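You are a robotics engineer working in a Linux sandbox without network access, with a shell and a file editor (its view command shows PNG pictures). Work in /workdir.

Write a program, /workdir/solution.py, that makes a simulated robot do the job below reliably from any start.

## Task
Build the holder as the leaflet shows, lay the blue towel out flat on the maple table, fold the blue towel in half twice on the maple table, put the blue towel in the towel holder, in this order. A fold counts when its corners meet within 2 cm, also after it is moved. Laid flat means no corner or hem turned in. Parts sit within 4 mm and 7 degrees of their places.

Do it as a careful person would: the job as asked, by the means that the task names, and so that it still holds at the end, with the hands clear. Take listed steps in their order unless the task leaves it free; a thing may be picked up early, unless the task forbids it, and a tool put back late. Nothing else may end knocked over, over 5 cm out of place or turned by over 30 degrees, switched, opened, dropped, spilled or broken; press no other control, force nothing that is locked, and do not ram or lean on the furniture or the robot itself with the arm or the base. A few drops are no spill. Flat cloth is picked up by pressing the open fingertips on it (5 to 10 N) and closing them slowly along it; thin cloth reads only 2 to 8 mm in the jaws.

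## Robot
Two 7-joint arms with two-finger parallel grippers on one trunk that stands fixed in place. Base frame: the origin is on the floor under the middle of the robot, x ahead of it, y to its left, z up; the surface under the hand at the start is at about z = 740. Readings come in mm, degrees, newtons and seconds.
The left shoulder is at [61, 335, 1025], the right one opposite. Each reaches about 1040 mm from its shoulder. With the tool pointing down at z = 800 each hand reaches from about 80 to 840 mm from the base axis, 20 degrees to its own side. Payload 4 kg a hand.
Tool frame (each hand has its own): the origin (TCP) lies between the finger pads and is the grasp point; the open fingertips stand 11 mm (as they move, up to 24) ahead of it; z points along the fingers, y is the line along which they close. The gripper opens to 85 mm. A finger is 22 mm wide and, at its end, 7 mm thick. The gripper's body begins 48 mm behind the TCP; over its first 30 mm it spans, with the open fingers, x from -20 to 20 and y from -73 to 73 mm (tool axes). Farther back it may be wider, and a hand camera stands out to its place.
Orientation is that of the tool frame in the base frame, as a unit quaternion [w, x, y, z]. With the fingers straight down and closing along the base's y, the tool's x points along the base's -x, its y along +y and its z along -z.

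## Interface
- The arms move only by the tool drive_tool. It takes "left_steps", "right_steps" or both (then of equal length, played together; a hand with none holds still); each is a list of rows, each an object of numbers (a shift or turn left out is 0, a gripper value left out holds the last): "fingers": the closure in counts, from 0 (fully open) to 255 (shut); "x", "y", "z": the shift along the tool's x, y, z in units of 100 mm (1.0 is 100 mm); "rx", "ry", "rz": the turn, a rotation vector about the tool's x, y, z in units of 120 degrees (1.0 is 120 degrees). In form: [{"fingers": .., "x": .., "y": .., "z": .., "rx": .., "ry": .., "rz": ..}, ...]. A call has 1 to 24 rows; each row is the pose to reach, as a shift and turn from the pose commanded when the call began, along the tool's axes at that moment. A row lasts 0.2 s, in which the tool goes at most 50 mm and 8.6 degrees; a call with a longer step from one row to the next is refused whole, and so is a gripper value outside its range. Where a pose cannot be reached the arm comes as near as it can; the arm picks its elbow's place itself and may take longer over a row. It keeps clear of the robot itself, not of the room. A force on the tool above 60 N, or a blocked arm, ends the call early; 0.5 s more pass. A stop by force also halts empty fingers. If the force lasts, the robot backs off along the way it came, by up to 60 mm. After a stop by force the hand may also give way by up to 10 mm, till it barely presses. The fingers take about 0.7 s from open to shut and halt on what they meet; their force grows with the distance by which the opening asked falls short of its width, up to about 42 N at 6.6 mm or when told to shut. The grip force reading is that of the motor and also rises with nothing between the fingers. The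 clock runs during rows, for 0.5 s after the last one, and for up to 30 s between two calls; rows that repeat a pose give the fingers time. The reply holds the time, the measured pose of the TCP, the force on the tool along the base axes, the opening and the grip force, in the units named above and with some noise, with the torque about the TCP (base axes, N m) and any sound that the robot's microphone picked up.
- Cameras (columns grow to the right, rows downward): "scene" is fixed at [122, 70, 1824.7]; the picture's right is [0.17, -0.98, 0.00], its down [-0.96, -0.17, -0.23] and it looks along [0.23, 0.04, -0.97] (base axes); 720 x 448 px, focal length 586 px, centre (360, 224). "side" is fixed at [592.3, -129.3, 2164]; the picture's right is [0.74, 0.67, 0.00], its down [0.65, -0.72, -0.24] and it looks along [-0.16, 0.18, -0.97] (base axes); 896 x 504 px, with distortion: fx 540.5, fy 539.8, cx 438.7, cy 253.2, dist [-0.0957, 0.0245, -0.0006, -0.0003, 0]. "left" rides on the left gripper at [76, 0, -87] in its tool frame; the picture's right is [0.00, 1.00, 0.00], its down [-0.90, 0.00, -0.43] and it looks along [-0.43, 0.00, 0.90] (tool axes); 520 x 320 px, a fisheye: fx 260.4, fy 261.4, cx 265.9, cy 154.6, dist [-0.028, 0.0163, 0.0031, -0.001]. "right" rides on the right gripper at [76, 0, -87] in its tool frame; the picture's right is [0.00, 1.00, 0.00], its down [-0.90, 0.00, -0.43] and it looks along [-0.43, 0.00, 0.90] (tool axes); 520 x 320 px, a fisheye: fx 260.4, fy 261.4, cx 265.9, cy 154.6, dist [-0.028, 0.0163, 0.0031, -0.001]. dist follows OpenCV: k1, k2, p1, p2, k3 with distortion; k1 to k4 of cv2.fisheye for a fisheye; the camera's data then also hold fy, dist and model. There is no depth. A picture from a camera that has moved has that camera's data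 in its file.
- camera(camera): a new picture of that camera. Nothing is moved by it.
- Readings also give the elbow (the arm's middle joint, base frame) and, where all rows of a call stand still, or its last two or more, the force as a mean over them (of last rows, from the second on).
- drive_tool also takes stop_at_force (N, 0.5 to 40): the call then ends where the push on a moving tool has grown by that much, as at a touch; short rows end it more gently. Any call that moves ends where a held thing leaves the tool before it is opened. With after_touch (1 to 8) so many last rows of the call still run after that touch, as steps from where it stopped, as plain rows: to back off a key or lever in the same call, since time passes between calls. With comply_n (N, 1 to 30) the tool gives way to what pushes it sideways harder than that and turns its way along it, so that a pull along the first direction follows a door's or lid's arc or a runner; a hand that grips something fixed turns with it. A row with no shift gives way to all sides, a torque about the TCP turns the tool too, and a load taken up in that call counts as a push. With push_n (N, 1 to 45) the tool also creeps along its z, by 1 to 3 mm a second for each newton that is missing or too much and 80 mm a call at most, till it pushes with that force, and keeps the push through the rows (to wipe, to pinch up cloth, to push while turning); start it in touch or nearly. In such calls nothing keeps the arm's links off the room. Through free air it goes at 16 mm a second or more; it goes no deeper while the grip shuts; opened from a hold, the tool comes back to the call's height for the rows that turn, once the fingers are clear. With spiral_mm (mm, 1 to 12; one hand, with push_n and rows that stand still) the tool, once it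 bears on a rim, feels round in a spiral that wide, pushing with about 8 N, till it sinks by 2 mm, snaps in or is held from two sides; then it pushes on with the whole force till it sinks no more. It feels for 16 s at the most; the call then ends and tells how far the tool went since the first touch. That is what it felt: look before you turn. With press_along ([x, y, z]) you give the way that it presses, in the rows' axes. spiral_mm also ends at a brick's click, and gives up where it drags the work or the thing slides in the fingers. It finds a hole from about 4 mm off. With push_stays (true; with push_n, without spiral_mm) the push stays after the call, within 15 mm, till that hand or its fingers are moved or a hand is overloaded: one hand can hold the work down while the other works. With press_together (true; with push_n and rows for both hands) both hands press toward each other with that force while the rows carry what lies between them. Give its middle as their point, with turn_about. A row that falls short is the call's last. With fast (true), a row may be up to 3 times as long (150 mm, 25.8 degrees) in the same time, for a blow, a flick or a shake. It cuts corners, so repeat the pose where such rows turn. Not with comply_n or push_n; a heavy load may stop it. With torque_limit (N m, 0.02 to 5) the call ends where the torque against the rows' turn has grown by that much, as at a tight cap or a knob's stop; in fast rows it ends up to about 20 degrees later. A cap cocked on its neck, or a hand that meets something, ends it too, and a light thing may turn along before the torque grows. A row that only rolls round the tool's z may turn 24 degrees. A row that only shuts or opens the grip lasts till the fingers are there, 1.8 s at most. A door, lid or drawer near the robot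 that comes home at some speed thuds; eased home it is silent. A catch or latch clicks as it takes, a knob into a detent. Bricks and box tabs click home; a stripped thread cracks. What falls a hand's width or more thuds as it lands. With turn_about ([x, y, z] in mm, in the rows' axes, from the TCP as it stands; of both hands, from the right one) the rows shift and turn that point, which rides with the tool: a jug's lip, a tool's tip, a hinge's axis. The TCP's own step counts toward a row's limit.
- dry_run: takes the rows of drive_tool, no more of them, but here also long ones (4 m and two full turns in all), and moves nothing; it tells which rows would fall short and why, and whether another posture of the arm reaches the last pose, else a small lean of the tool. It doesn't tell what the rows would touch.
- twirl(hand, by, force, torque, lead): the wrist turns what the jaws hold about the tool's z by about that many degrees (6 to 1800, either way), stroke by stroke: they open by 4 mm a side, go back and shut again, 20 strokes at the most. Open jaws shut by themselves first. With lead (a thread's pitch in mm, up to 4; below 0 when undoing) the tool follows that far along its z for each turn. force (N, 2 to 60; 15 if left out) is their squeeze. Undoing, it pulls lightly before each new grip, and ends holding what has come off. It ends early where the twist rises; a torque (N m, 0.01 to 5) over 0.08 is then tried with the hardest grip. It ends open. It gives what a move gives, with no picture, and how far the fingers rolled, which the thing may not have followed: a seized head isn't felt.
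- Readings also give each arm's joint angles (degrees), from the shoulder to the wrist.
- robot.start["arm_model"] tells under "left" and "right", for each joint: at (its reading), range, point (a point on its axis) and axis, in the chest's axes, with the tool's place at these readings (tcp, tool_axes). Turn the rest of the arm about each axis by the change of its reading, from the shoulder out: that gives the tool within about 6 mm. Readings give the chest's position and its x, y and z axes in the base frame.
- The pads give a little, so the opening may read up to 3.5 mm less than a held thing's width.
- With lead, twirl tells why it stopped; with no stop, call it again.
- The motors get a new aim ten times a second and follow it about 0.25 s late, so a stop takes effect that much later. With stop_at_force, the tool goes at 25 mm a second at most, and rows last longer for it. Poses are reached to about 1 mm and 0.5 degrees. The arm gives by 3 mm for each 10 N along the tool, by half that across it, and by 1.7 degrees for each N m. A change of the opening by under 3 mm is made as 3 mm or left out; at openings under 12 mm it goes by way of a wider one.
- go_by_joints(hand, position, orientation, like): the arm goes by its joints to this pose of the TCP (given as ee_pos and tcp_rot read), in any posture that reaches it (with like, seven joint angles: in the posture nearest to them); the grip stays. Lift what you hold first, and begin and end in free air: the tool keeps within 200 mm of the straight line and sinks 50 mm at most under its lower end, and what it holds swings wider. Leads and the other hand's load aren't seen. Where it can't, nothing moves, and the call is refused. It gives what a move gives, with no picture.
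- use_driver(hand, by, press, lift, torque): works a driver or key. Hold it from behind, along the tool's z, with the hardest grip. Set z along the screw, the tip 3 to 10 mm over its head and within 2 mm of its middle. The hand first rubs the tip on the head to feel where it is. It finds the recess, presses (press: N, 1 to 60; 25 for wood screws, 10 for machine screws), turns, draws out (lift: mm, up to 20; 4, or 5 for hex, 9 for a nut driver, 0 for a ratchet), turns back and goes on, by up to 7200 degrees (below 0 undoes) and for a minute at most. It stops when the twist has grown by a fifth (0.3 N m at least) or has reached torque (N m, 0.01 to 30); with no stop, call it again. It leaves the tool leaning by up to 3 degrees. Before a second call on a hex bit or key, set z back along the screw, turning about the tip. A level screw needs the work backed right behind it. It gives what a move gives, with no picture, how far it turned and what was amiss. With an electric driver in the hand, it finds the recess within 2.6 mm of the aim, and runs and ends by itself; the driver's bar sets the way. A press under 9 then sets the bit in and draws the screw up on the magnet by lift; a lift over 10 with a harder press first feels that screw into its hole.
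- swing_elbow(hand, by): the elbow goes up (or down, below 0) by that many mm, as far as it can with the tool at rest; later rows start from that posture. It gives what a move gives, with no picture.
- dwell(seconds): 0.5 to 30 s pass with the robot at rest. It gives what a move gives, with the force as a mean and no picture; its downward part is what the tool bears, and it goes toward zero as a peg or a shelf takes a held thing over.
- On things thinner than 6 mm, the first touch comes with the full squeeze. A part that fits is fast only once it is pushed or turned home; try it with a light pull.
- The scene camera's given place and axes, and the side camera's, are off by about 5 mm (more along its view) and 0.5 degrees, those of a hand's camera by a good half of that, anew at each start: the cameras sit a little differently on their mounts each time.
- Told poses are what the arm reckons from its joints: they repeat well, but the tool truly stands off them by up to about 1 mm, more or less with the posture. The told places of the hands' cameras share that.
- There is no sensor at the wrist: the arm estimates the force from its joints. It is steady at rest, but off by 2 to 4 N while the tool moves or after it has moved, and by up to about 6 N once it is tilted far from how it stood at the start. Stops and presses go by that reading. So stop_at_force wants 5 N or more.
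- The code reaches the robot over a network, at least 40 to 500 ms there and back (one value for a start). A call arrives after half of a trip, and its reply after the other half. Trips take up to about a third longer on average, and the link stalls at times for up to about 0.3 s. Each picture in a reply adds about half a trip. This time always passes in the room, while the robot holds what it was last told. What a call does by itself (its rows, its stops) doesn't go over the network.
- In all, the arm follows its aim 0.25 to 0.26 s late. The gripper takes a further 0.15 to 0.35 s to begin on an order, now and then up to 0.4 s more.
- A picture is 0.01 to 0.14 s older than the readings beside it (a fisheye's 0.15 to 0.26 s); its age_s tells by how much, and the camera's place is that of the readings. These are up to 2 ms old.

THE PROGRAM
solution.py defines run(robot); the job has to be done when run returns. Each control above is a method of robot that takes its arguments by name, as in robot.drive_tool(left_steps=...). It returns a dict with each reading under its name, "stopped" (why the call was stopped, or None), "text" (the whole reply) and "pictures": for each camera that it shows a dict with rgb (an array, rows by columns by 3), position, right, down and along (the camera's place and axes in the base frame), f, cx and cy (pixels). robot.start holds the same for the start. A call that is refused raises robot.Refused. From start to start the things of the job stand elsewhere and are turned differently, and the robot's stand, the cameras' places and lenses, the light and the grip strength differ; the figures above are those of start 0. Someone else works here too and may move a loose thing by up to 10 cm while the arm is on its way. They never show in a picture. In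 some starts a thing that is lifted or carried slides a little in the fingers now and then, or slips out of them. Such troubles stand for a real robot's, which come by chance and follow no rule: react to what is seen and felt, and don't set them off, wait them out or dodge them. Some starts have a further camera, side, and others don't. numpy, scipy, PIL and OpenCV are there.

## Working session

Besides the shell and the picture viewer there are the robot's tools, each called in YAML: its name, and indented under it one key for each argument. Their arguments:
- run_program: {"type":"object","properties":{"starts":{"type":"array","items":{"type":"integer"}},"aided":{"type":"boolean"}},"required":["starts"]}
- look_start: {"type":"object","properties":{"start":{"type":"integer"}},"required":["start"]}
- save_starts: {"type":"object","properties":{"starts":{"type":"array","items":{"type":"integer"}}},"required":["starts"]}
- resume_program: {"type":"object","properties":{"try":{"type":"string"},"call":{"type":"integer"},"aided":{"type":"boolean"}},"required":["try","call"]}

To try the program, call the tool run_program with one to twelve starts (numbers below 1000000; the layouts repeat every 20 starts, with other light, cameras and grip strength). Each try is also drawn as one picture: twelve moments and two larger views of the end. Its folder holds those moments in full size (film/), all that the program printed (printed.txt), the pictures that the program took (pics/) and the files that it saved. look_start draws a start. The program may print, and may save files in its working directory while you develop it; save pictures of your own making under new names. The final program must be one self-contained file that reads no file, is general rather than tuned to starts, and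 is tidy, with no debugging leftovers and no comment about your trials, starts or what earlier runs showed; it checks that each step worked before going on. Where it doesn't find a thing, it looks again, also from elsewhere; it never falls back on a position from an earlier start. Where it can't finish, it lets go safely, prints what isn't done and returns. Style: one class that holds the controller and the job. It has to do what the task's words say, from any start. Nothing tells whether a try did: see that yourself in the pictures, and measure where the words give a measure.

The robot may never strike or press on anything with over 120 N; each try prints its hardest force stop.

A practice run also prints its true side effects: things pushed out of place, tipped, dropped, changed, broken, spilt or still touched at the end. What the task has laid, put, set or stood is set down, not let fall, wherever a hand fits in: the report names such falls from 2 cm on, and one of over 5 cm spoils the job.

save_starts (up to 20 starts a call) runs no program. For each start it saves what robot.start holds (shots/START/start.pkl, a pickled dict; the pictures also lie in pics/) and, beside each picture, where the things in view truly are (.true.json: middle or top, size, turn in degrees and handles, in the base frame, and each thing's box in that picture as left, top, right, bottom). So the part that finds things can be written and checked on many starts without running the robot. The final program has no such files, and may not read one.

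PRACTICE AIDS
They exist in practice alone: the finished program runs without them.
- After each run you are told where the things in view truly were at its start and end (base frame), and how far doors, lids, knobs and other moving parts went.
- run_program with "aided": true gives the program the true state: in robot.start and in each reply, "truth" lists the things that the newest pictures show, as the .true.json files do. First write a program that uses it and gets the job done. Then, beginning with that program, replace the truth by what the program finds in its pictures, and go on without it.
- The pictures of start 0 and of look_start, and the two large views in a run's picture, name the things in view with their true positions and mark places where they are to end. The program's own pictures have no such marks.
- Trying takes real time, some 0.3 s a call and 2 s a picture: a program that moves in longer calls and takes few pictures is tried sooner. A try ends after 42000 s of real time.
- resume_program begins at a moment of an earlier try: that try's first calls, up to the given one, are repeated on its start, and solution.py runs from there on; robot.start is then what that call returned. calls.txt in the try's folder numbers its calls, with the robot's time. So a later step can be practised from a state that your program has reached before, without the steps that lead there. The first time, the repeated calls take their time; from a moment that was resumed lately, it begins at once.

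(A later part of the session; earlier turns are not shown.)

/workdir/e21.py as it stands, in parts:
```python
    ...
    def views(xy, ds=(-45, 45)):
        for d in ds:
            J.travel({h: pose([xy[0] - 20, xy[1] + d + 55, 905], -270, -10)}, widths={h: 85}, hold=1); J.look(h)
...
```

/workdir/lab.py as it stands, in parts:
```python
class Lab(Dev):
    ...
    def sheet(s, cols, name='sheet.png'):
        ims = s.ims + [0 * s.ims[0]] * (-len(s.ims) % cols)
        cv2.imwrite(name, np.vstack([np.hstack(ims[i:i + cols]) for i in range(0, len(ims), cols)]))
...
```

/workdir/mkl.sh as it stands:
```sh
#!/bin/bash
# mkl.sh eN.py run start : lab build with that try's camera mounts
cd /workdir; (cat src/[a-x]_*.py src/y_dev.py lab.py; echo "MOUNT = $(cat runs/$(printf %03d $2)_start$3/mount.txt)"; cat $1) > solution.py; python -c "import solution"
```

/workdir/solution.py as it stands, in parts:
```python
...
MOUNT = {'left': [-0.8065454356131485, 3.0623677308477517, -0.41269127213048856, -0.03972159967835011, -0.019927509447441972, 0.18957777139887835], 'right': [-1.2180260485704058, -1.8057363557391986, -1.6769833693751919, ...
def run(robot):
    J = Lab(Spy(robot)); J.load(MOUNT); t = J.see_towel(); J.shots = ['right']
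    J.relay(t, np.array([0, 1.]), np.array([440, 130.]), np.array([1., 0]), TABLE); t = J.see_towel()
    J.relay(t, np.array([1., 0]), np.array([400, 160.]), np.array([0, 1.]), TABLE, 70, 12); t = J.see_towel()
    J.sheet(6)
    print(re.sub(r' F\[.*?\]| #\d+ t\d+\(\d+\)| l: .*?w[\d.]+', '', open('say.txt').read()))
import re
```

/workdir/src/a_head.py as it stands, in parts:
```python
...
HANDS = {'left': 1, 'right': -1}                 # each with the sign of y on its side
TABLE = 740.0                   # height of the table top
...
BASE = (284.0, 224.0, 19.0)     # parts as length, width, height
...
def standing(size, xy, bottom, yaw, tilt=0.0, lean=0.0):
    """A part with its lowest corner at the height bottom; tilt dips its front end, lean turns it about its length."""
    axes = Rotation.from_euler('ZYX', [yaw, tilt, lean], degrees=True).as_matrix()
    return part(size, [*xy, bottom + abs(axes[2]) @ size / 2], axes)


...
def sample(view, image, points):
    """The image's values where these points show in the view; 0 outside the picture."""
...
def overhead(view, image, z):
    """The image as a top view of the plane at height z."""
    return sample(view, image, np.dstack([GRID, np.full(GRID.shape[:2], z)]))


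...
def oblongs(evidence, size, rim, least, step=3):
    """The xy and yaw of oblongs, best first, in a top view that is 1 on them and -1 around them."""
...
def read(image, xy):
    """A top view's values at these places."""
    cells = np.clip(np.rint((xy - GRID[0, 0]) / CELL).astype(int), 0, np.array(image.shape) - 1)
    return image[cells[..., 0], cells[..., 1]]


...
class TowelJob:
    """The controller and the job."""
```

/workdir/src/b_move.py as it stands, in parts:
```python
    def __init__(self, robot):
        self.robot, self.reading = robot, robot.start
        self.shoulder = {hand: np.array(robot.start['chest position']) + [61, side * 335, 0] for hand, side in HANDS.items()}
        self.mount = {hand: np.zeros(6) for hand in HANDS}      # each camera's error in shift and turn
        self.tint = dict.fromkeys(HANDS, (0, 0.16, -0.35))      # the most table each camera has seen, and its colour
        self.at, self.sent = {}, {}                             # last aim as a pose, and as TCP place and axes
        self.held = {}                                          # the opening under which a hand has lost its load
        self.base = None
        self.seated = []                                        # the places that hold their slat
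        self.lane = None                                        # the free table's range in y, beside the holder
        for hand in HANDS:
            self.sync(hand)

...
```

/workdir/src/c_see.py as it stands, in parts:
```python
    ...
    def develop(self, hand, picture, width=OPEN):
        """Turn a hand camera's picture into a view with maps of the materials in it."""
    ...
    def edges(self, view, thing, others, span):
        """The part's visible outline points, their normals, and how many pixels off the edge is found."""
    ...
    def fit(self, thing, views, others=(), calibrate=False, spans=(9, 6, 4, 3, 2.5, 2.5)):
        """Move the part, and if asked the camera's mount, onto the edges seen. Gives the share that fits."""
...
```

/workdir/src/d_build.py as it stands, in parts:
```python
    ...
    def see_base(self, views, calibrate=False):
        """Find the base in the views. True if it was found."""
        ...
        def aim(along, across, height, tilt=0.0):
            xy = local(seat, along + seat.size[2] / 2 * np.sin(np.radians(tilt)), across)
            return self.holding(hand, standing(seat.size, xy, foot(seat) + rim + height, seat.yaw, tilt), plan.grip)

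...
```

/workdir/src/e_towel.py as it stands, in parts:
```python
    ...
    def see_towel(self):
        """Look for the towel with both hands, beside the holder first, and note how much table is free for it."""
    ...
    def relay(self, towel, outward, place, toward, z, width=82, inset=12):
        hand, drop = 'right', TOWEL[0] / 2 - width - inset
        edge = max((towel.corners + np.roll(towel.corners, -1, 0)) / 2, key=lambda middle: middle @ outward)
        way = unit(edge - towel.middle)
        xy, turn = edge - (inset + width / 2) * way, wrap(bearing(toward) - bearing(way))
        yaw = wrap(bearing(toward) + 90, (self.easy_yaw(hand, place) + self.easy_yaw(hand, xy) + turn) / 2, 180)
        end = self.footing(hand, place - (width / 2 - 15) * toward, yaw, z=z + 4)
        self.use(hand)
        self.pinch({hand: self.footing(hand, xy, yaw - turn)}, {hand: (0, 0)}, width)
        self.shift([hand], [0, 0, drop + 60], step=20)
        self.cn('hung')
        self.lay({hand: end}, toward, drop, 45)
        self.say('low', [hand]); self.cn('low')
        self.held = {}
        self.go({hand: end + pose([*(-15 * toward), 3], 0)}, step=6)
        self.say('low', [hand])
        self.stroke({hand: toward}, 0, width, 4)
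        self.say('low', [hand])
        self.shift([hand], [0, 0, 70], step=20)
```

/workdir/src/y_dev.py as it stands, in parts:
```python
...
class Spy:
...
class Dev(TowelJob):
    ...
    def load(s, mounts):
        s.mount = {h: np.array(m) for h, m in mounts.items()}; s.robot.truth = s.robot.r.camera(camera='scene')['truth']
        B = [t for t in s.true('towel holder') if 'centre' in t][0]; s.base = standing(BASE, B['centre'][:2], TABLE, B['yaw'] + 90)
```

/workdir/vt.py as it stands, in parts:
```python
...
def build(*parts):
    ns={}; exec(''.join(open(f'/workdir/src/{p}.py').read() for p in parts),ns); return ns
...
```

resume_program:
  try: "055_start128"
  call: 140
  aided: true

```text
start 128: the program ran to its end; ended at 451 s after 65 calls; force stops 0; side effects: none; picture: runs/056_start128/film.png
truly, at the start (base frame, mm): towel holder middle [383.0, -256.0, 749.0], turned -101.0 degrees; side slat middle [380.0, 455.0, 782.0], turned -90.0 degrees; side slat middle [380.0, 415.0, 782.0], turned -90.0 degrees; cross slat middle [380.0, 375.0, 786.0], turned -90.0 degrees; blue towel middle [382.0, 86.0, 761.0], its own corners [[458.0, -4.0, 741.0], [402.0, 83.0, 741.0], [352.0, 247.0, 741.0], [470.0, 91.0, 741.0]], 27% lying open; maple table top [585.0, 70.0, 740.0], turned -90.0 degrees; towel holder top [366.0, -253.0, 759.0], turned -101.0 degrees; slat board middle [380.0, 415.0, 754.0], turned -90.0 degrees; towel holder leaflet middle [722.0, 42.0, 873.0], turned -93.0 degrees; filter base middle [866.0, 498.0, 772.0], turned -78.0 degrees
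truly, at the end (base frame, mm): towel holder middle [383.0, -256.0, 749.0], turned -101.0 degrees; side slat middle [380.0, 455.0, 782.0], turned -90.0 degrees; side slat middle [380.0, 415.0, 782.0], turned -90.0 degrees; cross slat middle [380.0, 375.0, 786.0], turned -90.0 degrees; blue towel middle [400.0, 110.0, 751.0], its own corners [[337.0, 15.0, 741.0], [334.0, 35.0, 745.0], [329.0, 43.0, 741.0], [334.0, 39.0, 742.0]], 21% lying open; maple table top [585.0, 70.0, 740.0], turned -90.0 degrees; towel holder top [366.0, -253.0, 759.0], turned -101.0 degrees; slat board middle [380.0, 415.0, 754.0], turned -90.0 degrees; towel holder leaflet middle [722.0, 42.0, 873.0], turned -93.0 degrees
SEE p2 stray 10 sides [194. 134. 193. 140.] mid [418. 130.] | open 0.26 top 769 L 9 21 S 5 15 D 21 7 [[376,22,3],[379,25,5],[363,38,1],[376,31,2]] 
closed  r: [413.1 173.8 743.7] w6.4
pinched  r: [411.9 171.3 777.2] w6.0
hung open 0.08 top 977 L 12 30 S 18 8 D 18 22 [[352,158,89],[366,157,101],[347,175,87],[351,170,92]] 
low  r: [414.2 130.3 766. ] w6.0
low open 0.18 top 801 L 11 15 S 15 5 D 15 11 [[302,190,3],[316,185,6],[314,199,1],[312,195,3]] 
low  r: [399.1 131.2 748.9] w6.4
low  r: [440.3 129.5 731.4] w82.3
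SEE p4 stray 11 sides [133. 196. 133. 205.] mid [396. 127.] | open 0.26 top 773 L 26 23 S 10 5 D 30 18 [[292,186,1],[301,182,4],[321,193,1],[318,189,2]] 
closed  r: [451.6 129.  743.8] w10.8
pinched  r: [449.5 126.7 777.2] w6.4
hung open 0.07 top 993 L 22 18 S 21 5 D 24 13 [[435,189,84],[437,191,105],[453,196,99],[449,193,101]] 
low  r: [399.7 140.2 766.2] w6.0
low open 0.19 top 804 L 24 10 S 21 6 D 29 4 [[336,13,1],[334,34,5],[328,41,1],[333,37,2]] 
low  r: [400.7 127.5 753.8] w6.4
low  r: [400.  157.  734.6] w71.3
SEE p6 stray 11 sides [131. 138. 140. 170.] mid [396.  94.] | open 0.21 top 786 L 24 10 S 21 6 D 29 5 [[337,15,1],[334,35,5],[329,43,1],[334,39,2]]
```

View /workdir/runs/056_start128/sheet.png

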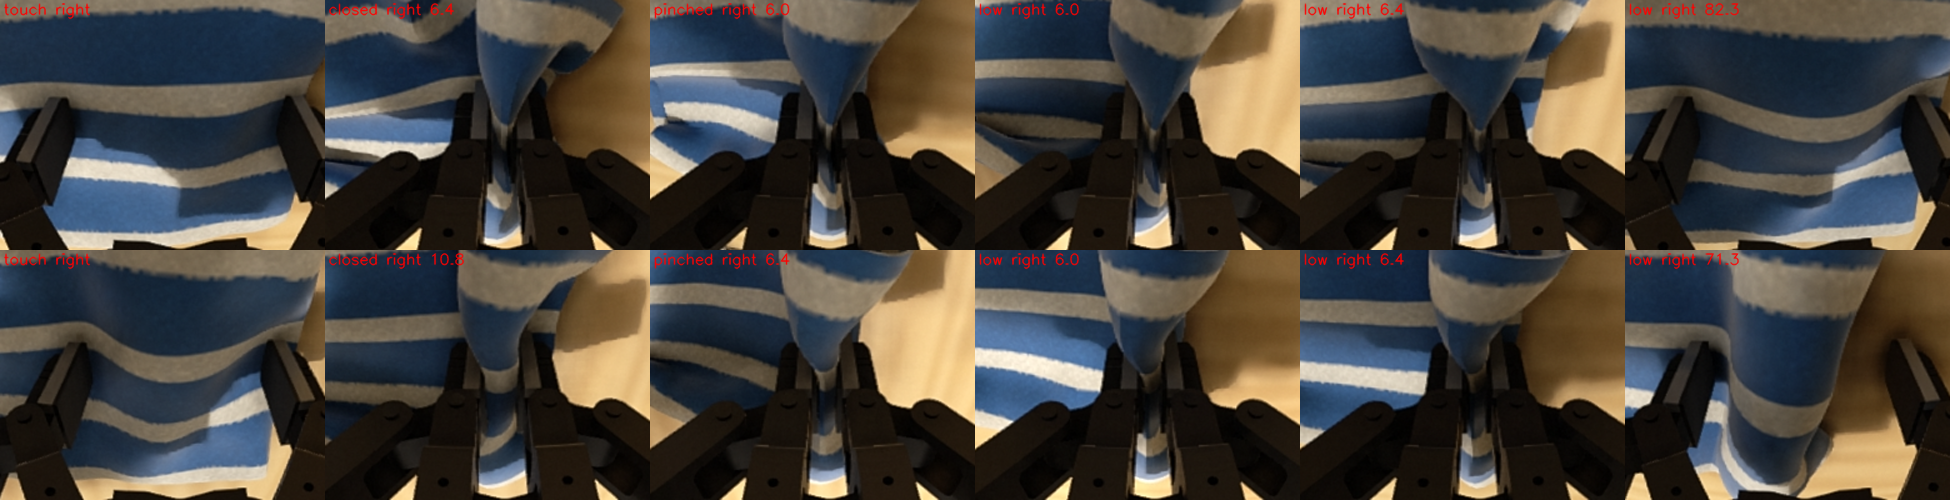

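```bash
cd /workdir; cat > e42.py <<'E'
def run(robot):
    J = Lab(Spy(robot)); J.load(MOUNT); t = J.see_towel(); J.shots = ['right']
    J.relay(t, np.array([0, 1.]), np.array([430, 130.]), np.array([1., 0]), TABLE, 82, 28); t = J.see_towel()
    J.relay(t, np.array([1., 0]), np.array([400, 150.]), np.array([0, 1.]), TABLE, 82, 38); t = J.see_towel()
    J.sheet(6)
    print(re.sub(r' F\[.*?\]| #\d+ t\d+\(\d+\)| l: .*?w[\d.]+', '', open('say.txt').read()))
import re
E
sed -i "s/        self.say('low', \[hand\])$/        self.say('low', [hand]); self.cn('..')/" src/e_towel.py; ./mkl.sh e42.py 48 128; sed -n '/def find_base/,/def slat_place/p' src/d_build.py | head -70
```

```text
    def find_base(self, hand, yaw=None):
        """Look for the base where it was, then from higher up along the table."""
        places = [(np.array([380.0, y]), 1180) for y in (-200, -50, -350, 150)]
        self.use(hand)
        for xy, height in ([(self.base.middle[:2], 1060)] if self.base else []) + places:
            for _ in range(2):
                self.travel({hand: self.vantage(hand, xy, height, yaw)}, hold=1)
                if not self.see_base([self.look(hand)]):
                    break
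                if height < 1100 and np.linalg.norm(self.base.middle[:2] - xy) < 30:
                    return
                xy, height = self.base.middle[:2], 1060
        raise RuntimeError('the base of the holder was not found')

    def calibrate(self, hand):
        """Learn how the hand's camera sits from views of the base with the hand turned and shifted."""
        for _ in range(3):
            self.find_base(hand)
            views = []
            for yaw, across in ((-260, 0), (-180, 80), (-180, -80), (-100, 0)):
                aim = self.vantage(hand, local(self.base, 0, across), 1035, self.base.yaw + yaw)
                if self.reaches(hand, aim):
                    self.travel({hand: aim}, hold=1)
                    views.append(self.look(hand))
            if self.see_base(views, calibrate=True):
                return
        raise RuntimeError('a camera could not be calibrated')

    def inspect(self, slat):
        """Three views across a slat, from the hand that is nearer to it."""
        hand, xy = 'left' if slat.middle[1] > 0 else 'right', slat.middle[:2]
        self.use(hand)
        yaw = wrap(slat.yaw - 90, self.easy_yaw(hand, xy), 180)
        views = []
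        for slant in (-21, 0, 21):
            self.travel({hand: self.vantage(hand, xy, 1030, yaw, slant, 14)}, widths={hand: OPEN}, hold=1)
            views.append(self.look(hand))
        return views

    def find_slat(self, size, near):
        """Look for a slat of this size near a place, then all along the table. Gives it and the others seen."""
        for spot in (near, *(np.array([380.0, y]) for y in (500, 300, 100, -100, -300))):
            hand = 'left' if spot[1] > 0 else 'right'
            self.use(hand)
            self.travel({hand: self.vantage(hand, spot, 1150, -180)}, widths={hand: OPEN}, hold=1)
            slats = self.see_slats([self.look(hand)]) or [standing(size, spot, TABLE, 0)]
            guess = min(slats, key=lambda slat: np.linalg.norm(slat.middle[:2] - spot))
            for _ in range(3):
                slats = self.see_slats(self.inspect(guess))
                slat = min((slat for slat in slats if slat.size == size), default=None,
                           key=lambda slat: np.linalg.norm(slat.middle[:2] - near) - 400 * slat.score)
                if slat is None:
                    break
                if np.linalg.norm((slat.middle - guess.middle)[:2]) < 45 and abs(wrap(slat.yaw - guess.yaw, 0, 180)) < 20:
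                    return slat, [other for other in slats if other is not slat]
                guess = slat
        raise RuntimeError('a slat was not found')

    def stand(self, size):
        """Where on the base the left hand leaves a slat for the right one."""
        return standing(size, local(self.base, 0, 50), TABLE + BASE[2], self.base.yaw)

    def plan(self, hand, slat, name, along=0.0):
        """The most upright grip on the slat's faces with which the hand brings it to its seat, else to the stand."""
        goals = [(name, False)] + [(name, True)] * (name == 'cross') if (hand, name) != ('left', 'right') else []
        for goals in (goals, [('stand', False)] * (hand == 'left')):
            for pitch, yaw, (goal, turned) in product(sorted(range(-36, 29, 2), key=abs), (-180, 0), goals):
                plan = SimpleNamespace(grip=pose([along, 0, slat.size[2] / 2 - BITE], yaw, pitch), size=slat.size,
                                       goal=goal, turned=turned)
                tilts = (-6, 6) if goal in HANDS else (0,)
```

resume_program:
  try: "055_start128"
  call: 140
  aided: true

```text
start 128: the program ran to its end; ended at 453 s after 69 calls; force stops 0; side effects: none; picture: runs/057_start128/film.png
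truly, at the start (base frame, mm): towel holder middle [383.0, -256.0, 749.0], turned -101.0 degrees; side slat middle [380.0, 455.0, 782.0], turned -90.0 degrees; side slat middle [380.0, 415.0, 782.0], turned -90.0 degrees; cross slat middle [380.0, 375.0, 786.0], turned -90.0 degrees; blue towel middle [382.0, 86.0, 761.0], its own corners [[458.0, -4.0, 741.0], [402.0, 83.0, 741.0], [352.0, 247.0, 741.0], [470.0, 91.0, 741.0]], 27% lying open; maple table top [585.0, 70.0, 740.0], turned -90.0 degrees; towel holder top [366.0, -253.0, 759.0], turned -101.0 degrees; slat board middle [380.0, 415.0, 754.0], turned -90.0 degrees; towel holder leaflet middle [722.0, 42.0, 873.0], turned -93.0 degrees; filter base middle [866.0, 498.0, 772.0], turned -78.0 degrees
truly, at the end (base frame, mm): towel holder middle [383.0, -256.0, 749.0], turned -101.0 degrees; side slat middle [380.0, 455.0, 782.0], turned -90.0 degrees; side slat middle [380.0, 415.0, 782.0], turned -90.0 degrees; cross slat middle [380.0, 375.0, 786.0], turned -90.0 degrees; blue towel middle [395.0, 110.0, 752.0], its own corners [[325.0, 61.0, 743.0], [331.0, 49.0, 741.0], [322.0, 59.0, 741.0], [328.0, 67.0, 743.0]], 16% lying open; maple table top [585.0, 70.0, 740.0], turned -90.0 degrees; towel holder top [366.0, -253.0, 759.0], turned -101.0 degrees; slat board middle [380.0, 415.0, 754.0], turned -90.0 degrees; towel holder leaflet middle [722.0, 42.0, 873.0], turned -93.0 degrees
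SEE p2 stray 10 sides [195. 134. 192. 140.] mid [418. 130.] | open 0.26 top 769 L 9 21 S 5 15 D 21 7 [[376,22,3],[379,25,5],[363,38,1],[376,31,2]] 
closed  r: [415.5 156.8 744.4] w9.2
pinched  r: [415.2 156.  778.2] w5.5
hung open 0.08 top 962 L 7 27 S 7 21 D 21 12 [[375,148,93],[379,144,97],[358,158,87],[378,154,91]] 
low  r: [404.6 130.3 765.9] w5.5
low open 0.15 top 799 L 5 14 S 4 18 D 16 6 [[318,177,4],[321,179,5],[324,192,1],[322,174,2]] 
low  r: [389.2 130.5 748. ] w5.5
.. open 0.15 top 782 L 7 17 S 2 16 D 18 7 [[307,181,4],[308,182,5],[320,193,1],[313,179,2]] 
low  r: [432.  131.  734.1] w75.7
.. open 0.23 top 773 L 8 18 S 2 14 D 19 7 [[318,183,2],[319,184,3],[334,194,1],[326,182,2]] 
SEE p4 stray 10 sides [136. 199. 136. 173.] mid [410. 127.] | open 0.24 top 773 L 8 19 S 2 16 D 21 8 [[317,182,2],[318,184,3],[334,194,1],[325,181,2]] 
closed  r: [426.4 128.4 743.6] w8.7
pinched  r: [423.5 126.5 776.5] w7.1
hung open 0.07 top 953 L 5 20 S 4 18 D 17 7 [[406,189,110],[403,188,112],[410,196,95],[409,185,109]] 
low  r: [400.  124.  765.4] w6.4
low open 0.13 top 804 L 3 12 S 3 14 D 11 4 [[337,66,4],[339,64,5],[330,58,1],[340,67,3]] 
low  r: [403.1 109.7 751.8] w6.9
.. open 0.12 top 794 L 5 9 S 10 14 D 10 10 [[331,66,5],[336,58,3],[327,58,1],[336,68,4]] 
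low  r: [397.3 148.5 732.7] w83.5
.. open 0.15 top 784 L 8 13 S 13 12 D 5 18 [[326,61,3],[332,50,1],[322,59,1],[329,68,3]] 
SEE p6 stray 9 sides [137. 110. 137. 109.] mid [393. 100.] | open 0.16 top 784 L 7 13 S 14 10 D 4 18 [[325,61,3],[331,49,1],[322,59,1],[328,67,3]]
```

```bash
cd /workdir; python - <<'E'
import cv2, numpy as np, pickle, glob
ims=[]
for n in (1,2,7,8,9,10):
    f=glob.glob(f'runs/052_start147/p{n:03d}_*')[0]; c=pickle.load(open(f,'rb')); ims.append(c['rgb'][...,::-1])
im=np.vstack([np.hstack(ims[:3]),np.hstack(ims[3:])]); sh=cv2.imread(sorted(glob.glob('runs/057_*/sheet.png'))[-1]); sh=cv2.resize(sh,(1560,400),interpolation=cv2.INTER_AREA)
cv2.imwrite('v/a.png',np.vstack([sh,im]))
E
```

```text
(no output)
```

View /workdir/v/a.png

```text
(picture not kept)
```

```bash
cd /workdir; cat tc.py | head -30; sed -n '/def see_base/,/def find_base/p' src/d_build.py; grep -E '^(390|270|closed|dragged|SEE)' runs/052_start151/say.txt | sed -n 7,16p | sed -E 's/#[0-9]+ ?//g; s/t[0-9]+\([0-9]+\)//; s/stray.*D [0-9]+ [0-9]+//; s/ +/ /g' | cut -c1-200; tail -4 runs/052_start146/say.txt | cut -c1-200;  grep -i "stopped" runs/052_start146/log.txt | tail -2 | cut -c1-330; grep -h -o -i "stopped[^.]*\." runs/052_*/log.txt | sed -E 's/[0-9.]+/N/g' | sort | uniq -c | sort -rn | head
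```

```text
from vt import *
ns=build('a_head','b_move','c_see'); globals().update(ns)
def job(run=None,st=None):
    J=TowelJob.__new__(TowelJob); J.tint=dict.fromkeys(HANDS,(0,0.16,-0.35)); J.mount={h:np.zeros(6) for h in HANDS}
    try: J.mount={h:np.array(m) for h,m in eval(open(f'runs/{run:03d}_start{st}/mount.txt').read()).items()}
    except Exception: pass
    return J
def top(view,rgb,z=742,xr=(170,640),yr=(-170,450),k=1.0):
    X,Y=np.meshgrid(np.arange(xr[1],xr[0],-1/k),np.arange(yr[1],yr[0],-1/k),indexing='ij')
    return sample(view,rgb,np.dstack([X,Y,np.full(X.shape,z)]))
def show(J,views,rgbs,t,z=742,xr=(170,640),yr=(-170,450),k=1.0,true=None):
    X,Y=np.meshgrid(np.arange(xr[1],xr[0],-1/k),np.arange(yr[1],yr[0],-1/k),indexing='ij'); P=np.dstack([X,Y,np.full(X.shape,z)])
    W=[(sample(v,v.free,P)>0.99)*unit(v.place-P)[...,2]**30 for v in views]
    im=(sum(w[...,None]*sample(v,r[...,::-1].copy(),P) for v,r,w in zip(views,rgbs,W))/(sum(W)+1e-30)[...,None]).astype(np.uint8).copy()
    px=lambda p:(int(round((yr[1]-p[1])*k)),int(round((xr[1]-p[0])*k)))
    if t is not None:
        if t.stray<25: cv2.polylines(im,[np.array([px(p) for p in t.corners])],True,(0,255,255),1)
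        for c in own_corners(t):
            if c.score<0.1: continue
            cv2.line(im,px(c.xy),px(c.xy+34*c.hems[0]),(0,0,255),1); cv2.line(im,px(c.xy),px(c.xy+42*c.hems[1]),(0,255,0),1)
            cv2.putText(im,f"{c.score*100:.0f}",px(c.xy-14*(c.hems[0]+c.hems[1])+[-4,14]),0,0.45,(0,0,0),1,cv2.LINE_AA)
        cv2.putText(im,f'stray {t.stray:.0f} '+' '.join(f'{d:.0f}' for d in np.linalg.norm(t.corners-np.roll(t.corners,1,0),axis=1)),(4,14),0,0.45,(0,0,0),1,cv2.LINE_AA)
    for p in (true if true is not None else []): cv2.circle(im,px(p),3,(255,0,255),1)
    return im
    def see_base(self, views, calibrate=False):
        """Find the base in the views. True if it was found."""
        view = views[-1]
        guesses = [(self.base.middle[:2], self.base.yaw)] if self.base else []
        for xy, yaw in chain(guesses, oblongs(overhead(view, view.walnut, TABLE + BASE[2]), BASE, 20, 0.4)):
            known, mount = self.base, self.mount[view.hand]
            self.base = standing(BASE, xy, TABLE, yaw)
            slats = [self.slat_place(name) for name in self.seated]
            if self.fit(self.base, views, slats, calibrate, (9, 9, 6, 6, 4, 3, 2.5, 2.5)) > (0.7 if mount.any() or calibrate else 0.45):
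                return True
            self.base, self.mount[view.hand] = known, mount
        return False

    def find_base(self, hand, yaw=None):
closed l: [515. 184.6 741.5] F[1.6, 3.2, 6.7] w2.5 r: [515.2 -86. 742.2] F[0.0, -3.2, 7.9] w2.5
SEE p17 [[516,-135,1],[274,-142,20],[264,240,14],[534,237,1]] 
dragged l: [245. 165.3 741.5] F[1.8, 2.7, 2.3] w0.0 r: [246.7 -63.8 741. ] F[2.9, -0.1, 6.5] w0.0
SEE p19 [[408,-128,21],[184,-139,-33],[170,238,-62],[393,241,1]] 
390.0 [392. 236.] 1.00 a-96 i174 [ 352. -144.] 0.40 a84 i174 
closed l: [374. 180.1 741.4] F[1.3, -0.4, 8.9] w0.0 r: [ 343.8 -105.8 759.2] F[1.0, -2.4, 5.7] w7.6
SEE p21 [[403,-131,26],[184,-138,-34],[170,245,-62],[391,257,1]] 
390.0 [390. 252.] 1.00 a-96 i174 [ 400. -142.] 1.00 a90 i180 
closed l: [373.8 196.6 741.3] F[2.8, 2.6, 6.3] w0.0 r: [387.8 -86.1 751.3] F[2.0, -2.4, 1.1] w2.8
SEE p23 [[409,-113,16],[184,-129,-34],[170,253,-62],[391,266,1]] 
FLAT #79 t181(912) 
closed #84 t203(1006)  l: [406.4 358.9 742.7] F[-1.3, -1.8, 8.8] w2.4 r: [400.9   0.1 742.8] F[-0.6, -0.3, 7.7] w8.1
pinched #85 t204(1015) stopped l: [404.8 358.8 769.3] F[-0.8, -0.1, -1.0] w2.4 r: [400.6  -0.4 769.7] F[0.8, -2.8, -0.4] w0.0
FAILED InterruptedError(array([404.5, 359. ])) #88 t212(1065)  l: [404.5 359.  739.8] F[-0.2, 0.2, 5.4] w47.7 r: [401.7  -0.6 739.1] F[-0.4, -1.5, 5.4] w48.9
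stopped in row 6 (left hand): the force on the tool changed by as much as was asked; the commanded pose now lies on the row's line, as far along as the tool got
stopped in row 4 (right hand): the held thing left the tool; the commanded pose is now the measured one
```

```bash
cd /workdir; cat > t22.py <<'E'
from tc import *
ns=build('a_head','b_move','c_see','d_build'); globals().update(ns)
J=TowelJob.__new__(TowelJob); J.tint=dict.fromkeys(HANDS,(0,0.16,-0.35)); J.mount={h:np.zeros(6) for h in HANDS}; J.seated=[]; J.base=None
fs=sorted(glob.glob('runs/052_start147/p0*.pkl')); L=lambda i:pickle.load(open(fs[i-1],'rb'))
print(J.see_base([J.develop('right',L(2))]), J.see_base([J.develop('right',L(i)) for i in (3,4,5,6)],True), J.base.middle, J.base.yaw, J.mount['right'])
ims=[]
for i in (7,8,9):
    c=L(i); v=J.develop('left',c); b=standing(BASE,J.base.middle[:2],TABLE,J.base.yaw)
    print(i, J.tint['left'], J.fit(b,[v],[],False,(9,9,6,6,4,3,2.5,2.5)), b.middle, b.yaw, c['position'], c.get('age_s'), list(oblongs(overhead(v,v.walnut,759),BASE,20,0.4)))
    p,n,o,s=J.edges(v,b,[],2.5); im=c['rgb'][...,::-1].copy(); im=cv2.resize(im,None,fx=1.5,fy=1.5)
    X=np.dstack(np.meshgrid(np.arange(520.),np.arange(320.))).astype(np.float32)
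    for q,oo,ss in zip(sample(v,X,p),o,s): cv2.circle(im,tuple((q*1.5).astype(int)),1,(0,255,0) if abs(oo)<1.2 and ss>0.1 else (0,0,255),-1)
    ims.append(im[:,100:680])
cv2.imwrite('v/a.png',np.hstack(ims))
E
python t22.py
```

```text
True True [ 352.91761356 -200.12105951  749.5       ] 1.0825299860534194 [-1.47266787  2.08754467  2.95297646 -0.11807934  0.03370357 -0.30172349]
7 (np.int64(15176), np.float32(0.326654), np.float32(-0.46929097)) 0.3933333333333333 [ 357.53527474 -196.10933793  749.5       ] -0.6623055415830514 [ 348.4 -191.6 1059.5] 0.2 [(array([ 360., -200.]), 0.0)]
8 (np.int64(22451), np.float32(0.32760784), np.float32(-0.47430703)) 0.47147147147147145 [ 355.20481538 -196.65140069  749.5       ] -0.04959521938460471 [ 373.5 -188.  1180.2] 0.182 [(array([ 358., -198.]), 3.0)]
9 (np.int64(22451), np.float32(0.32760784), np.float32(-0.47430703)) 0.3927392739273927 [ 356.9473746  -196.48090827  749.5       ] -0.6763833740145373 [ 350.5 -188.6 1060. ] 0.21 [(array([ 360., -200.]), 0.0)]
```

View /workdir/v/a.png

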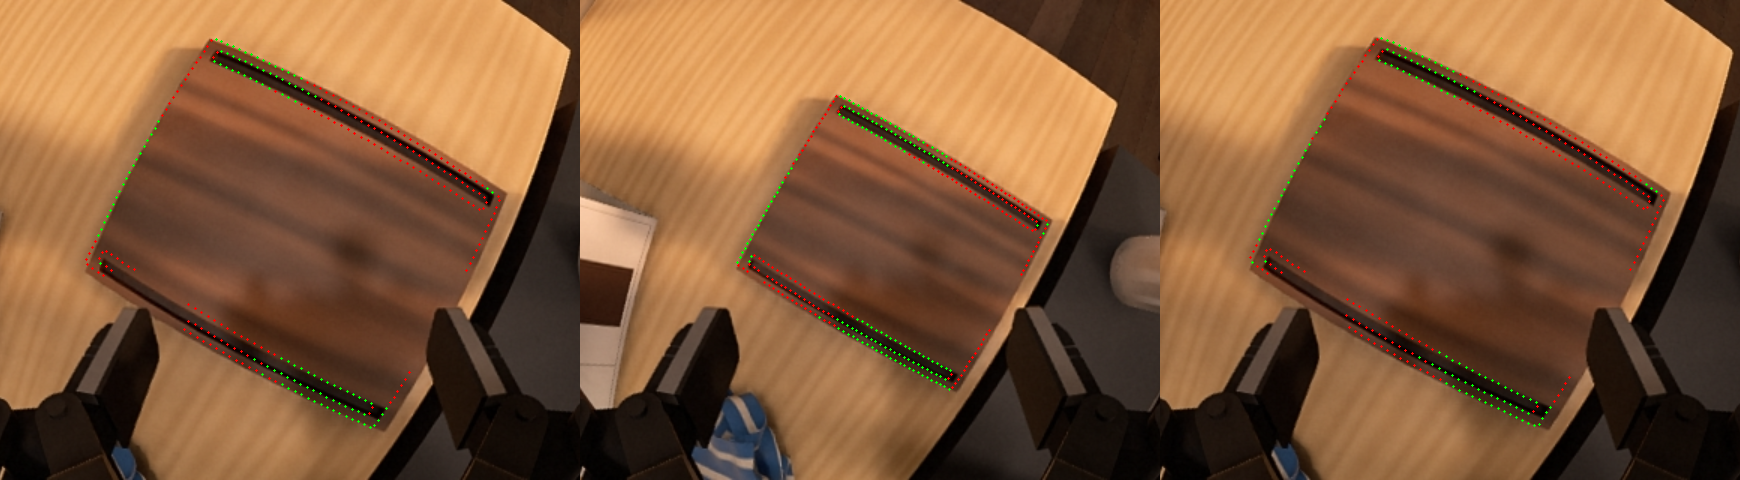

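```bash
cd /workdir; python - <<'E'
s=open('src/d_build.py').read()
s=s.replace('''    def see_base(self, views, calibrate=False):
        """Find the base in the views. True if it was found."""''','''    def see_base(self, views):
        """Find the base in the views, and with it the mount of a camera not yet calibrated. True if it was found."""''')
s=s.replace('''            if self.fit(self.base, views, slats, calibrate, (9, 9, 6, 6, 4, 3, 2.5, 2.5)) > (0.7 if mount.any() or calibrate else 0.45):
                return True
            self.base, self.mount[view.hand] = known, mount
''','''            if self.fit(self.base, views, slats, view.hand not in self.calibrated, (9, 9, 9, 6, 6, 4, 3, 2.5, 2.5)) > 0.7:
                return True
            self.base, self.mount[view.hand] = known, mount
            for other in views:
                self.aim(other)
''')
s=s.replace('''            if self.see_base(views, calibrate=True):
                return''','''            if self.see_base(views):
                self.calibrated.add(hand)
                return''')
open('src/d_build.py','w').write(s)
s=open('src/a_head.py').read()
s=s.replace('''        self.tint = dict''','''        self.calibrated = set()
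        self.tint = dict''')
open('src/a_head.py','w').write(s)
s=open('src/y_dev.py').read()
s=s.replace("s.mount = {h: np.array(m) for h, m in mounts.items()};","s.mount = {h: np.array(m) for h, m in mounts.items()}; s.calibrated = set(HANDS);")
open('src/y_dev.py','w').write(s)
E
grep -n "see_base\|mount" src/d_build.py; cat > t22.py <<'E'
from tc import *
ns=build('a_head','b_move','c_see','d_build'); globals().update(ns)
np.set_printoptions(precision=1,suppress=True)
of=TowelJob.fit; sh=[]
def fit(s,*a,**k): r=of(s,*a,**k); sh.append(round(r,2)); return r
TowelJob.fit=fit
for d in sorted(glob.glob('runs/052_*')+glob.glob('runs/048_*')):
    J=TowelJob.__new__(TowelJob); J.tint=dict.fromkeys(HANDS,(0,0.16,-0.35)); J.mount={h:np.zeros(6) for h in HANDS}; J.seated=[]; J.base=None; J.calibrated=set(); sh.clear(); o=''
    for h in ('right','left'):
        for f in sorted(glob.glob(f'{d}/p*{h}_findbase.pkl'))[:3]: J.see_base([J.develop(h,pickle.load(open(f,'rb')))])
        cs=[pickle.load(open(f,'rb')) for f in sorted(glob.glob(f'{d}/p*{h}_calibrate.pkl'))]
        if cs:
            J.see_base([J.develop(h,c) for c in cs]); B=[t for t in cs[0]['truth'] if t['name']=='towel holder' and 'centre' in t][0]; o+=f" {J.base.middle[:2]-B['centre'][:2]}"
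        else: o+=str(J.mount[h])
    print(d[-3:],sh,o)
E
python t22.py
```

```text
11:    def see_base(self, views):
12:        """Find the base in the views, and with it the mount of a camera not yet calibrated. True if it was found."""
16:            known, mount = self.base, self.mount[view.hand]
21:            self.base, self.mount[view.hand] = known, mount
33:                if not self.see_base([self.look(hand)]):
50:            if self.see_base(views):
179:        if not self.see_base([self.look(hand)]):
128 [1.0, 1.0, 0.99, 1.0, 0.98]  [-0.4  0.3] [0.2 0.2]
129 [1.0, 1.0, 1.0, 0.99, 1.0]  [-2. -0.] [-1.1  0.8]
130 [1.0, 1.0, 1.0, 1.0, 0.99]  [-0.4 -1.3] [-0.4 -0.2]
131 [0.99, 1.0, 0.99, 1.0, 1.0]  [-0.4 -0.2] [ 0.3 -0.8]
132 [1.0, 1.0, 0.99, 0.99, 1.0]  [1.5 0.1] [-0.7  0.3]
133 [1.0, 1.0, 0.99, 1.0, 0.99]  [ 0.3 -0.5] [-0.4  0.6]
134 [1.0, 1.0, 0.99, 0.99, 0.99]  [0.5 0.4] [0.3 0.4]
135 [0.98, 0.98, 0.95, 0.98, 0.99, 0.99]  [-0.2 -0.7] [-1.  -0.2]
136 [1.0, 1.0, 1.0, 1.0, 1.0]  [-0.2 -0.1] [-0.3 -0.3]
137 [1.0, 1.0, 0.99, 1.0, 1.0]  [-0.1 -0.3] [-0.4  0.7]
138 [0.99, 1.0, 0.99, 1.0, 1.0]  [-1.  -0.2] [0.4 1. ]
139 [1.0, 1.0, 0.97, 0.98, 0.98]  [ 0.7 -0.9] [0.3 0.1]
140 [1.0, 1.0, 1.0, 1.0, 1.0]  [-1.1  1.6] [-1.   0.6]
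141 [0.99, 1.0, 1.0, 1.0, 1.0]  [0.4 0.5] [-0.9  0. ]
142 [1.0, 1.0, 1.0, 1.0, 0.99]  [-0.7  0.3] [-0.3 -0.2]
143 [1.0, 1.0, 1.0, 1.0, 1.0]  [-0.5 -0.8] [-1.2  0.6]
144 [1.0, 1.0, 0.97, 0.98, 0.99]  [0.1 0.5] [ 0.3 -0.1]
145 [1.0, 1.0, 0.98, 0.99, 1.0]  [ 0.3 -0.6] [ 0.3 -0.4]
146 [1.0, 1.0, 0.99, 1.0, 1.0]  [0.9 1.4] [0.1 0.8]
147 [0.99, 0.99, 0.98, 0.99, 1.0, 0.99]  [-0.1  0.9][ 0.   0.2  8.3  0.1  0.  -0. ]
148 [1.0, 0.98, 1.0, 1.0, 0.99]  [ 0.6 -0.2] [-0.6 -0.2]
149 [1.0, 1.0, 0.98, 1.0, 1.0]  [-1.  0.] [-0.  0.]
150 [1.0, 1.0, 0.99, 1.0, 0.99]  [-0.5 -0.7] [-0.8 -0.3]
151 [1.0, 1.0, 1.0, 1.0, 1.0]  [ 0.7 -0.2] [0.4 0.5]
```

```bash
cd /workdir; sed -n '/def plan/,$p' src/d_build.py | tail -n +14; grep -n "def slat_place" -A12 src/d_build.py
```

```text
        return None

    def target(self, plan):
        seat = self.stand(plan.size) if plan.goal == 'stand' else self.slat_place(plan.goal)
        return standing(seat.size, seat.middle[:2], foot(seat), seat.yaw + 180 * plan.turned)

    def grasp(self, hand, thing, grip, width, depth):
        """Move in along the fingers and close on a slat that is this wide. True if the hand has it."""
        aim = self.holding(hand, thing, grip)
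        back = pose(-frame(*aim[3:])[:, 2], 0)
        self.travel({hand: aim + (depth + 14) * back}, widths={hand: min(width + 14, OPEN)})
        if not self.go({hand: aim}, step=8, stop_at_force=10):
            self.go({hand: self.at[hand] + 3 * back})
        if np.linalg.norm(self.at[hand][:3] - aim[:3]) < 8:
            self.grip([hand], 0)
            if abs(self.width(hand) - width) < 4.5:
                self.held[hand] = width - 6
                return True
        self.let_go(hand, width)
        return False

    def let_go(self, hand, width=SIDE[1]):
        self.grip([hand], min(width + 14, OPEN))
        self.shift([hand], -(BITE + 25) * self.axes(hand)[:, 2], step=25)

    def lift(self, hand, thing):
        """Raise a grasped slat to where it clears the others and the towel."""
        self.shift([hand], [0, 0, CARRY - foot(thing)], step=14, ease=True)

    def crowding(self, slat, others):
        """The direction in which a lying slat has to move for the fingers to fit beside it, if any."""
        across = heading(slat.yaw + 90)
        for side, other in product((1, -1), others):
            beside = slat.middle[:2] + side * np.outer(np.arange(0, slat.size[2] / 2 + 42, 4), across)
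            if other.axes[2, 2] > 0.7 and inside(other, beside, 6).any():
                return -side * across
        return None

    def nudge(self, hand, slat, toward):
        """Press on the slat, on its upper edge if it stands steeply, and drag it."""
        steep = abs(slat.axes[2, 2]) > 0.6
        spot = slat.middle + slat.axes @ (np.sign(slat.axes[2]) * slat.size / 2 * [0, 1, steep])
        aim = pose(spot + [*(4 * toward * steep), 0], wrap(slat.yaw, self.easy_yaw(hand, spot), 180))
        self.travel({hand: aim + pose([0, 0, 20], 0)}, widths={hand: 0})
        self.go({hand: aim - pose([0, 0, 10], 0)}, step=4, stop_at_force=6)
        self.shift([hand], [*(toward * (70 if steep else 45)), 0], step=3, push_n=8 if steep else 12)
        self.shift([hand], [0, 0, 40])

    def turn_upright(self, giver, taker, slat, name, end):
        """Pick a lying slat up by its edges and pass it to the other hand. Gives that hand's plan."""
        side, face = 1 if taker == 'left' else -1, np.sign(slat.axes[2, 1])
        meeting = standing(slat.size, (410, self.base.middle[1] + 215), CARRY,
                           20 * side + 90 * (1 + face * side), 0, 45 * face)
        depth = 4 + drawn_back(slat.size[2])
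        for along, pitch, yaw in product((32 * end, -32 * end), sorted(range(-20, 21, 4), key=abs), (-180, 0)):
            edges = pose([along, -face * depth, 0], yaw, pitch, -90 * face * np.cos(np.radians(yaw)))
            plan = self.plan(taker, meeting, name, -along)
            if plan and all(self.reaches(giver, self.holding(giver, thing, edges), -35) for thing in (slat, meeting)):
                break
        else:
            return None
        if not self.grasp(giver, slat, edges, slat.size[2], depth):
            return None
        self.lift(giver, slat)
        self.go({giver: self.holding(giver, meeting, edges)}, step=30, ease=True)
        taken = self.grasp(taker, meeting, plan.grip, SIDE[1], BITE + 25)
        if not taken:
            self.go({giver: self.holding(giver, standing(slat.size, meeting.middle[:2], TABLE - 2, meeting.yaw, 0, 90 * face), edges)},
                    step=8, stop_at_force=9)
        self.let_go(giver, slat.size[2])
        self.use(taker)
        return plan if taken else None

    def approach(self, hand, plan):
        """Carry the held slat to the base, and see where the base is now."""
        over = standing(plan.size, local(self.base, 45, 135), CARRY, self.target(plan).yaw)
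        self.go({hand: self.holding(hand, over, plan.grip)}, step=35, ease=True, hold=1)
        if not self.see_base([self.look(hand)]):
            self.find_base(hand, self.at[hand][3])
        self.say(f'base {self.base.middle[:2]} {self.base.yaw:.2f}', [hand])

    def seat_slat(self, hand, plan):
        """Lower the held slat into its place by feel. True if it is there."""
        seat = self.target(plan)
        depth = rim = {'cross': 48.0, 'stand': 0.0}.get(plan.goal, GROOVE[2])

        def aim(along, across, height, tilt=0.0):
            xy = local(seat, along + seat.size[2] / 2 * np.sin(np.radians(tilt)), across)
            return self.holding(hand, standing(seat.size, xy, foot(seat) + rim + height, seat.yaw, tilt), plan.grip)

        def lower(along, across=0.0, end=-depth - 3):
            """Come down at this offset till the slat bears, and tell how far under the rim that is."""
            self.go({hand: aim(along, across, end)}, step=4, stop_at_force=9)
            return aim(0, 0, 0)[2] - self.tip(hand)[2]

        def hop(sunk, along):
            self.play({hand: [self.at[hand] + pose([0, 0, 2], 0), aim(along, 0, 2 - sunk)]})
            return lower(along)

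        if plan.goal == 'stand':
            self.go({hand: aim(0, 0, 30)}, step=30, ease=True)
            lower(0, 0, -12)
            return True
        aside = 17 * np.sign((self.base.middle - seat.middle)[:2] @ heading(seat.yaw + 90))
        self.go({hand: aim(7, aside, 30)}, step=30, ease=True)
        for lead, wide in ((1, 3.5), (-1, 5.0), (1, 7.0), (-1, 9.0)):
            # Setting the slat down beside its seat levels it in the fingers and gives the rim's height.
            rim -= lower(7 * lead, aside, -14)
            self.say(f'rim {rim:.1f}', [hand])
            self.shift([hand], [0, 0, 4])
            sweep = np.interp(np.arange(15), [0, 7, 12, 14], [-wide, wide, -wide, 0])
            if plan.goal == 'cross':
                self.play({hand: [aim(7 * lead, -wide, 3), *(aim(7 * lead, across, -3.5) for across in sweep)]})
                sunk = lower(7 * lead)
                self.say(f'swept {sunk:.1f}', [hand])
                offsets = SEARCH if sunk > 16 else ()
            else:
                back, tilt = -lead * 3 * wide, lead * 6
                self.play({hand: [aim(back, -wide, 3, tilt), *(aim(back, across, -3.5, tilt) for across in sweep),
                                  aim(back, 0, -8, tilt), aim(back / 2, 0, -8, tilt), aim(0, 0, -8, tilt),
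                                  aim(lead, 0, -8, tilt / 2)]})
                sunk = lower(lead)
                self.say(f'swept {sunk:.1f}', [hand])
                offsets = lead * np.arange(3.5, 14, 2.5) if sunk > 3 else ()
            for along in offsets:
                if sunk < depth - 2.5:
                    sunk = hop(sunk, along)
                    self.say(f'hop {along} {sunk:.1f}', [hand])
            if sunk >= depth - 2.5:
                return True
            self.shift([hand], [0, 0, sunk + 12], step=10)
            self.go({hand: aim(-7 * lead, aside, 10)})
        lower(0, aside, -14)
        return False

    def pick_slat(self, name, slat, others, misses):
        """Take the slat as it stands or lies, or else move it to lie better. Gives the hand that has it and its plan."""
        hand, other = ('left', 'right') if slat.middle[1] > 120 else ('right', 'left')
        on_base = inside(self.base, slat.middle[:2])
        away = self.crowding(slat, others + [self.slat_place(seated) for seated in self.seated])
        self.use(hand)
        if slat.axes[2, 2] > 0.96 and misses % 3 < 2:
            plan = self.plan(hand, slat, name)
            if not plan or not self.grasp(hand, slat, plan.grip, SIDE[1], BITE):
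                return hand, None
            if on_base and slat.size == SIDE:
                self.shift([hand], [0, 0, TABLE + BASE[2] + 30 - foot(slat)], step=14, ease=True)
            else:
                self.lift(hand, slat)
                self.approach(hand, plan)
            return hand, plan
        if abs(slat.axes[2, 2]) < 0.6 and away is None and misses % 3 < 2:
            plan = self.turn_upright(hand, other, slat, name, (-1) ** misses)
            if plan:
                self.approach(other, plan)
            return other, plan
        rising = slat.axes[:2, 2] * np.sign(slat.axes[2, 2])
        if away is None and 0.1 < abs(slat.axes[2, 2]) < 0.98:
            away = -unit(rising)
        elif away is None:
            away = heading(wrap(slat.yaw, 0, 180) - 90 * np.sign(slat.middle[1] - self.base.middle[1] - 200))
        self.nudge(hand, slat, away)
        return hand, None

    def install(self, name):
        """Bring a slat to its seat, wherever it stands or has fallen."""
        size, near, misses, passed = self.slat_place(name).size, np.array([380.0, 540.0]), 0, False
        for _ in range(16):
            if passed or inside(self.base, near, 40):
                self.find_base('right')
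            slat, others = (self.stand(size), []) if passed else self.find_slat(size, near)
            misses = misses + 1 if np.linalg.norm(slat.middle[:2] - near) < 6 and not passed else 0
            near, passed = slat.middle[:2], False
            try:
                hand, plan = self.pick_slat(name, slat, others, misses)
                if plan:
                    there = self.seat_slat(hand, plan)
                    near, misses, passed = self.tip(hand)[:2], -1, plan.goal == 'stand'
                    self.let_go(hand)
                    if there and not passed:
                        return self.seated.append(name)
            except InterruptedError as slip:
                near, misses = slip.args[0], -1
                self.say('SLIPPED')
                self.set_down()
        raise RuntimeError('a slat did not go into its place')

    def build_holder(self):
        for hand in ('right', 'left'):
            self.calibrate(hand)
        for name in ('right', 'left', 'cross'):
            self.install(name)
4:    def slat_place(self, name):
5-        """Where a slat belongs on the base as last seen."""
6-        base, top = self.base, TABLE + BASE[2]
7-        if name == 'cross':
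8-            return standing(CROSS, local(base, NOTCH_OFFSET), top, base.yaw + 90)
9-        return standing(SIDE, local(base, 0, GROOVE_OFFSET if name == 'left' else -GROOVE_OFFSET), top - GROOVE[2], base.yaw)
10-
11-    def see_base(self, views):
12-        """Find the base in the views, and with it the mount of a camera not yet calibrated. True if it was found."""
13-        view = views[-1]
14-        guesses = [(self.base.middle[:2], self.base.yaw)] if self.base else []
15-        for xy, yaw in chain(guesses, oblongs(overhead(view, view.walnut, TABLE + BASE[2]), BASE, 20, 0.4)):
16-            known, mount = self.base, self.mount[view.hand]
```

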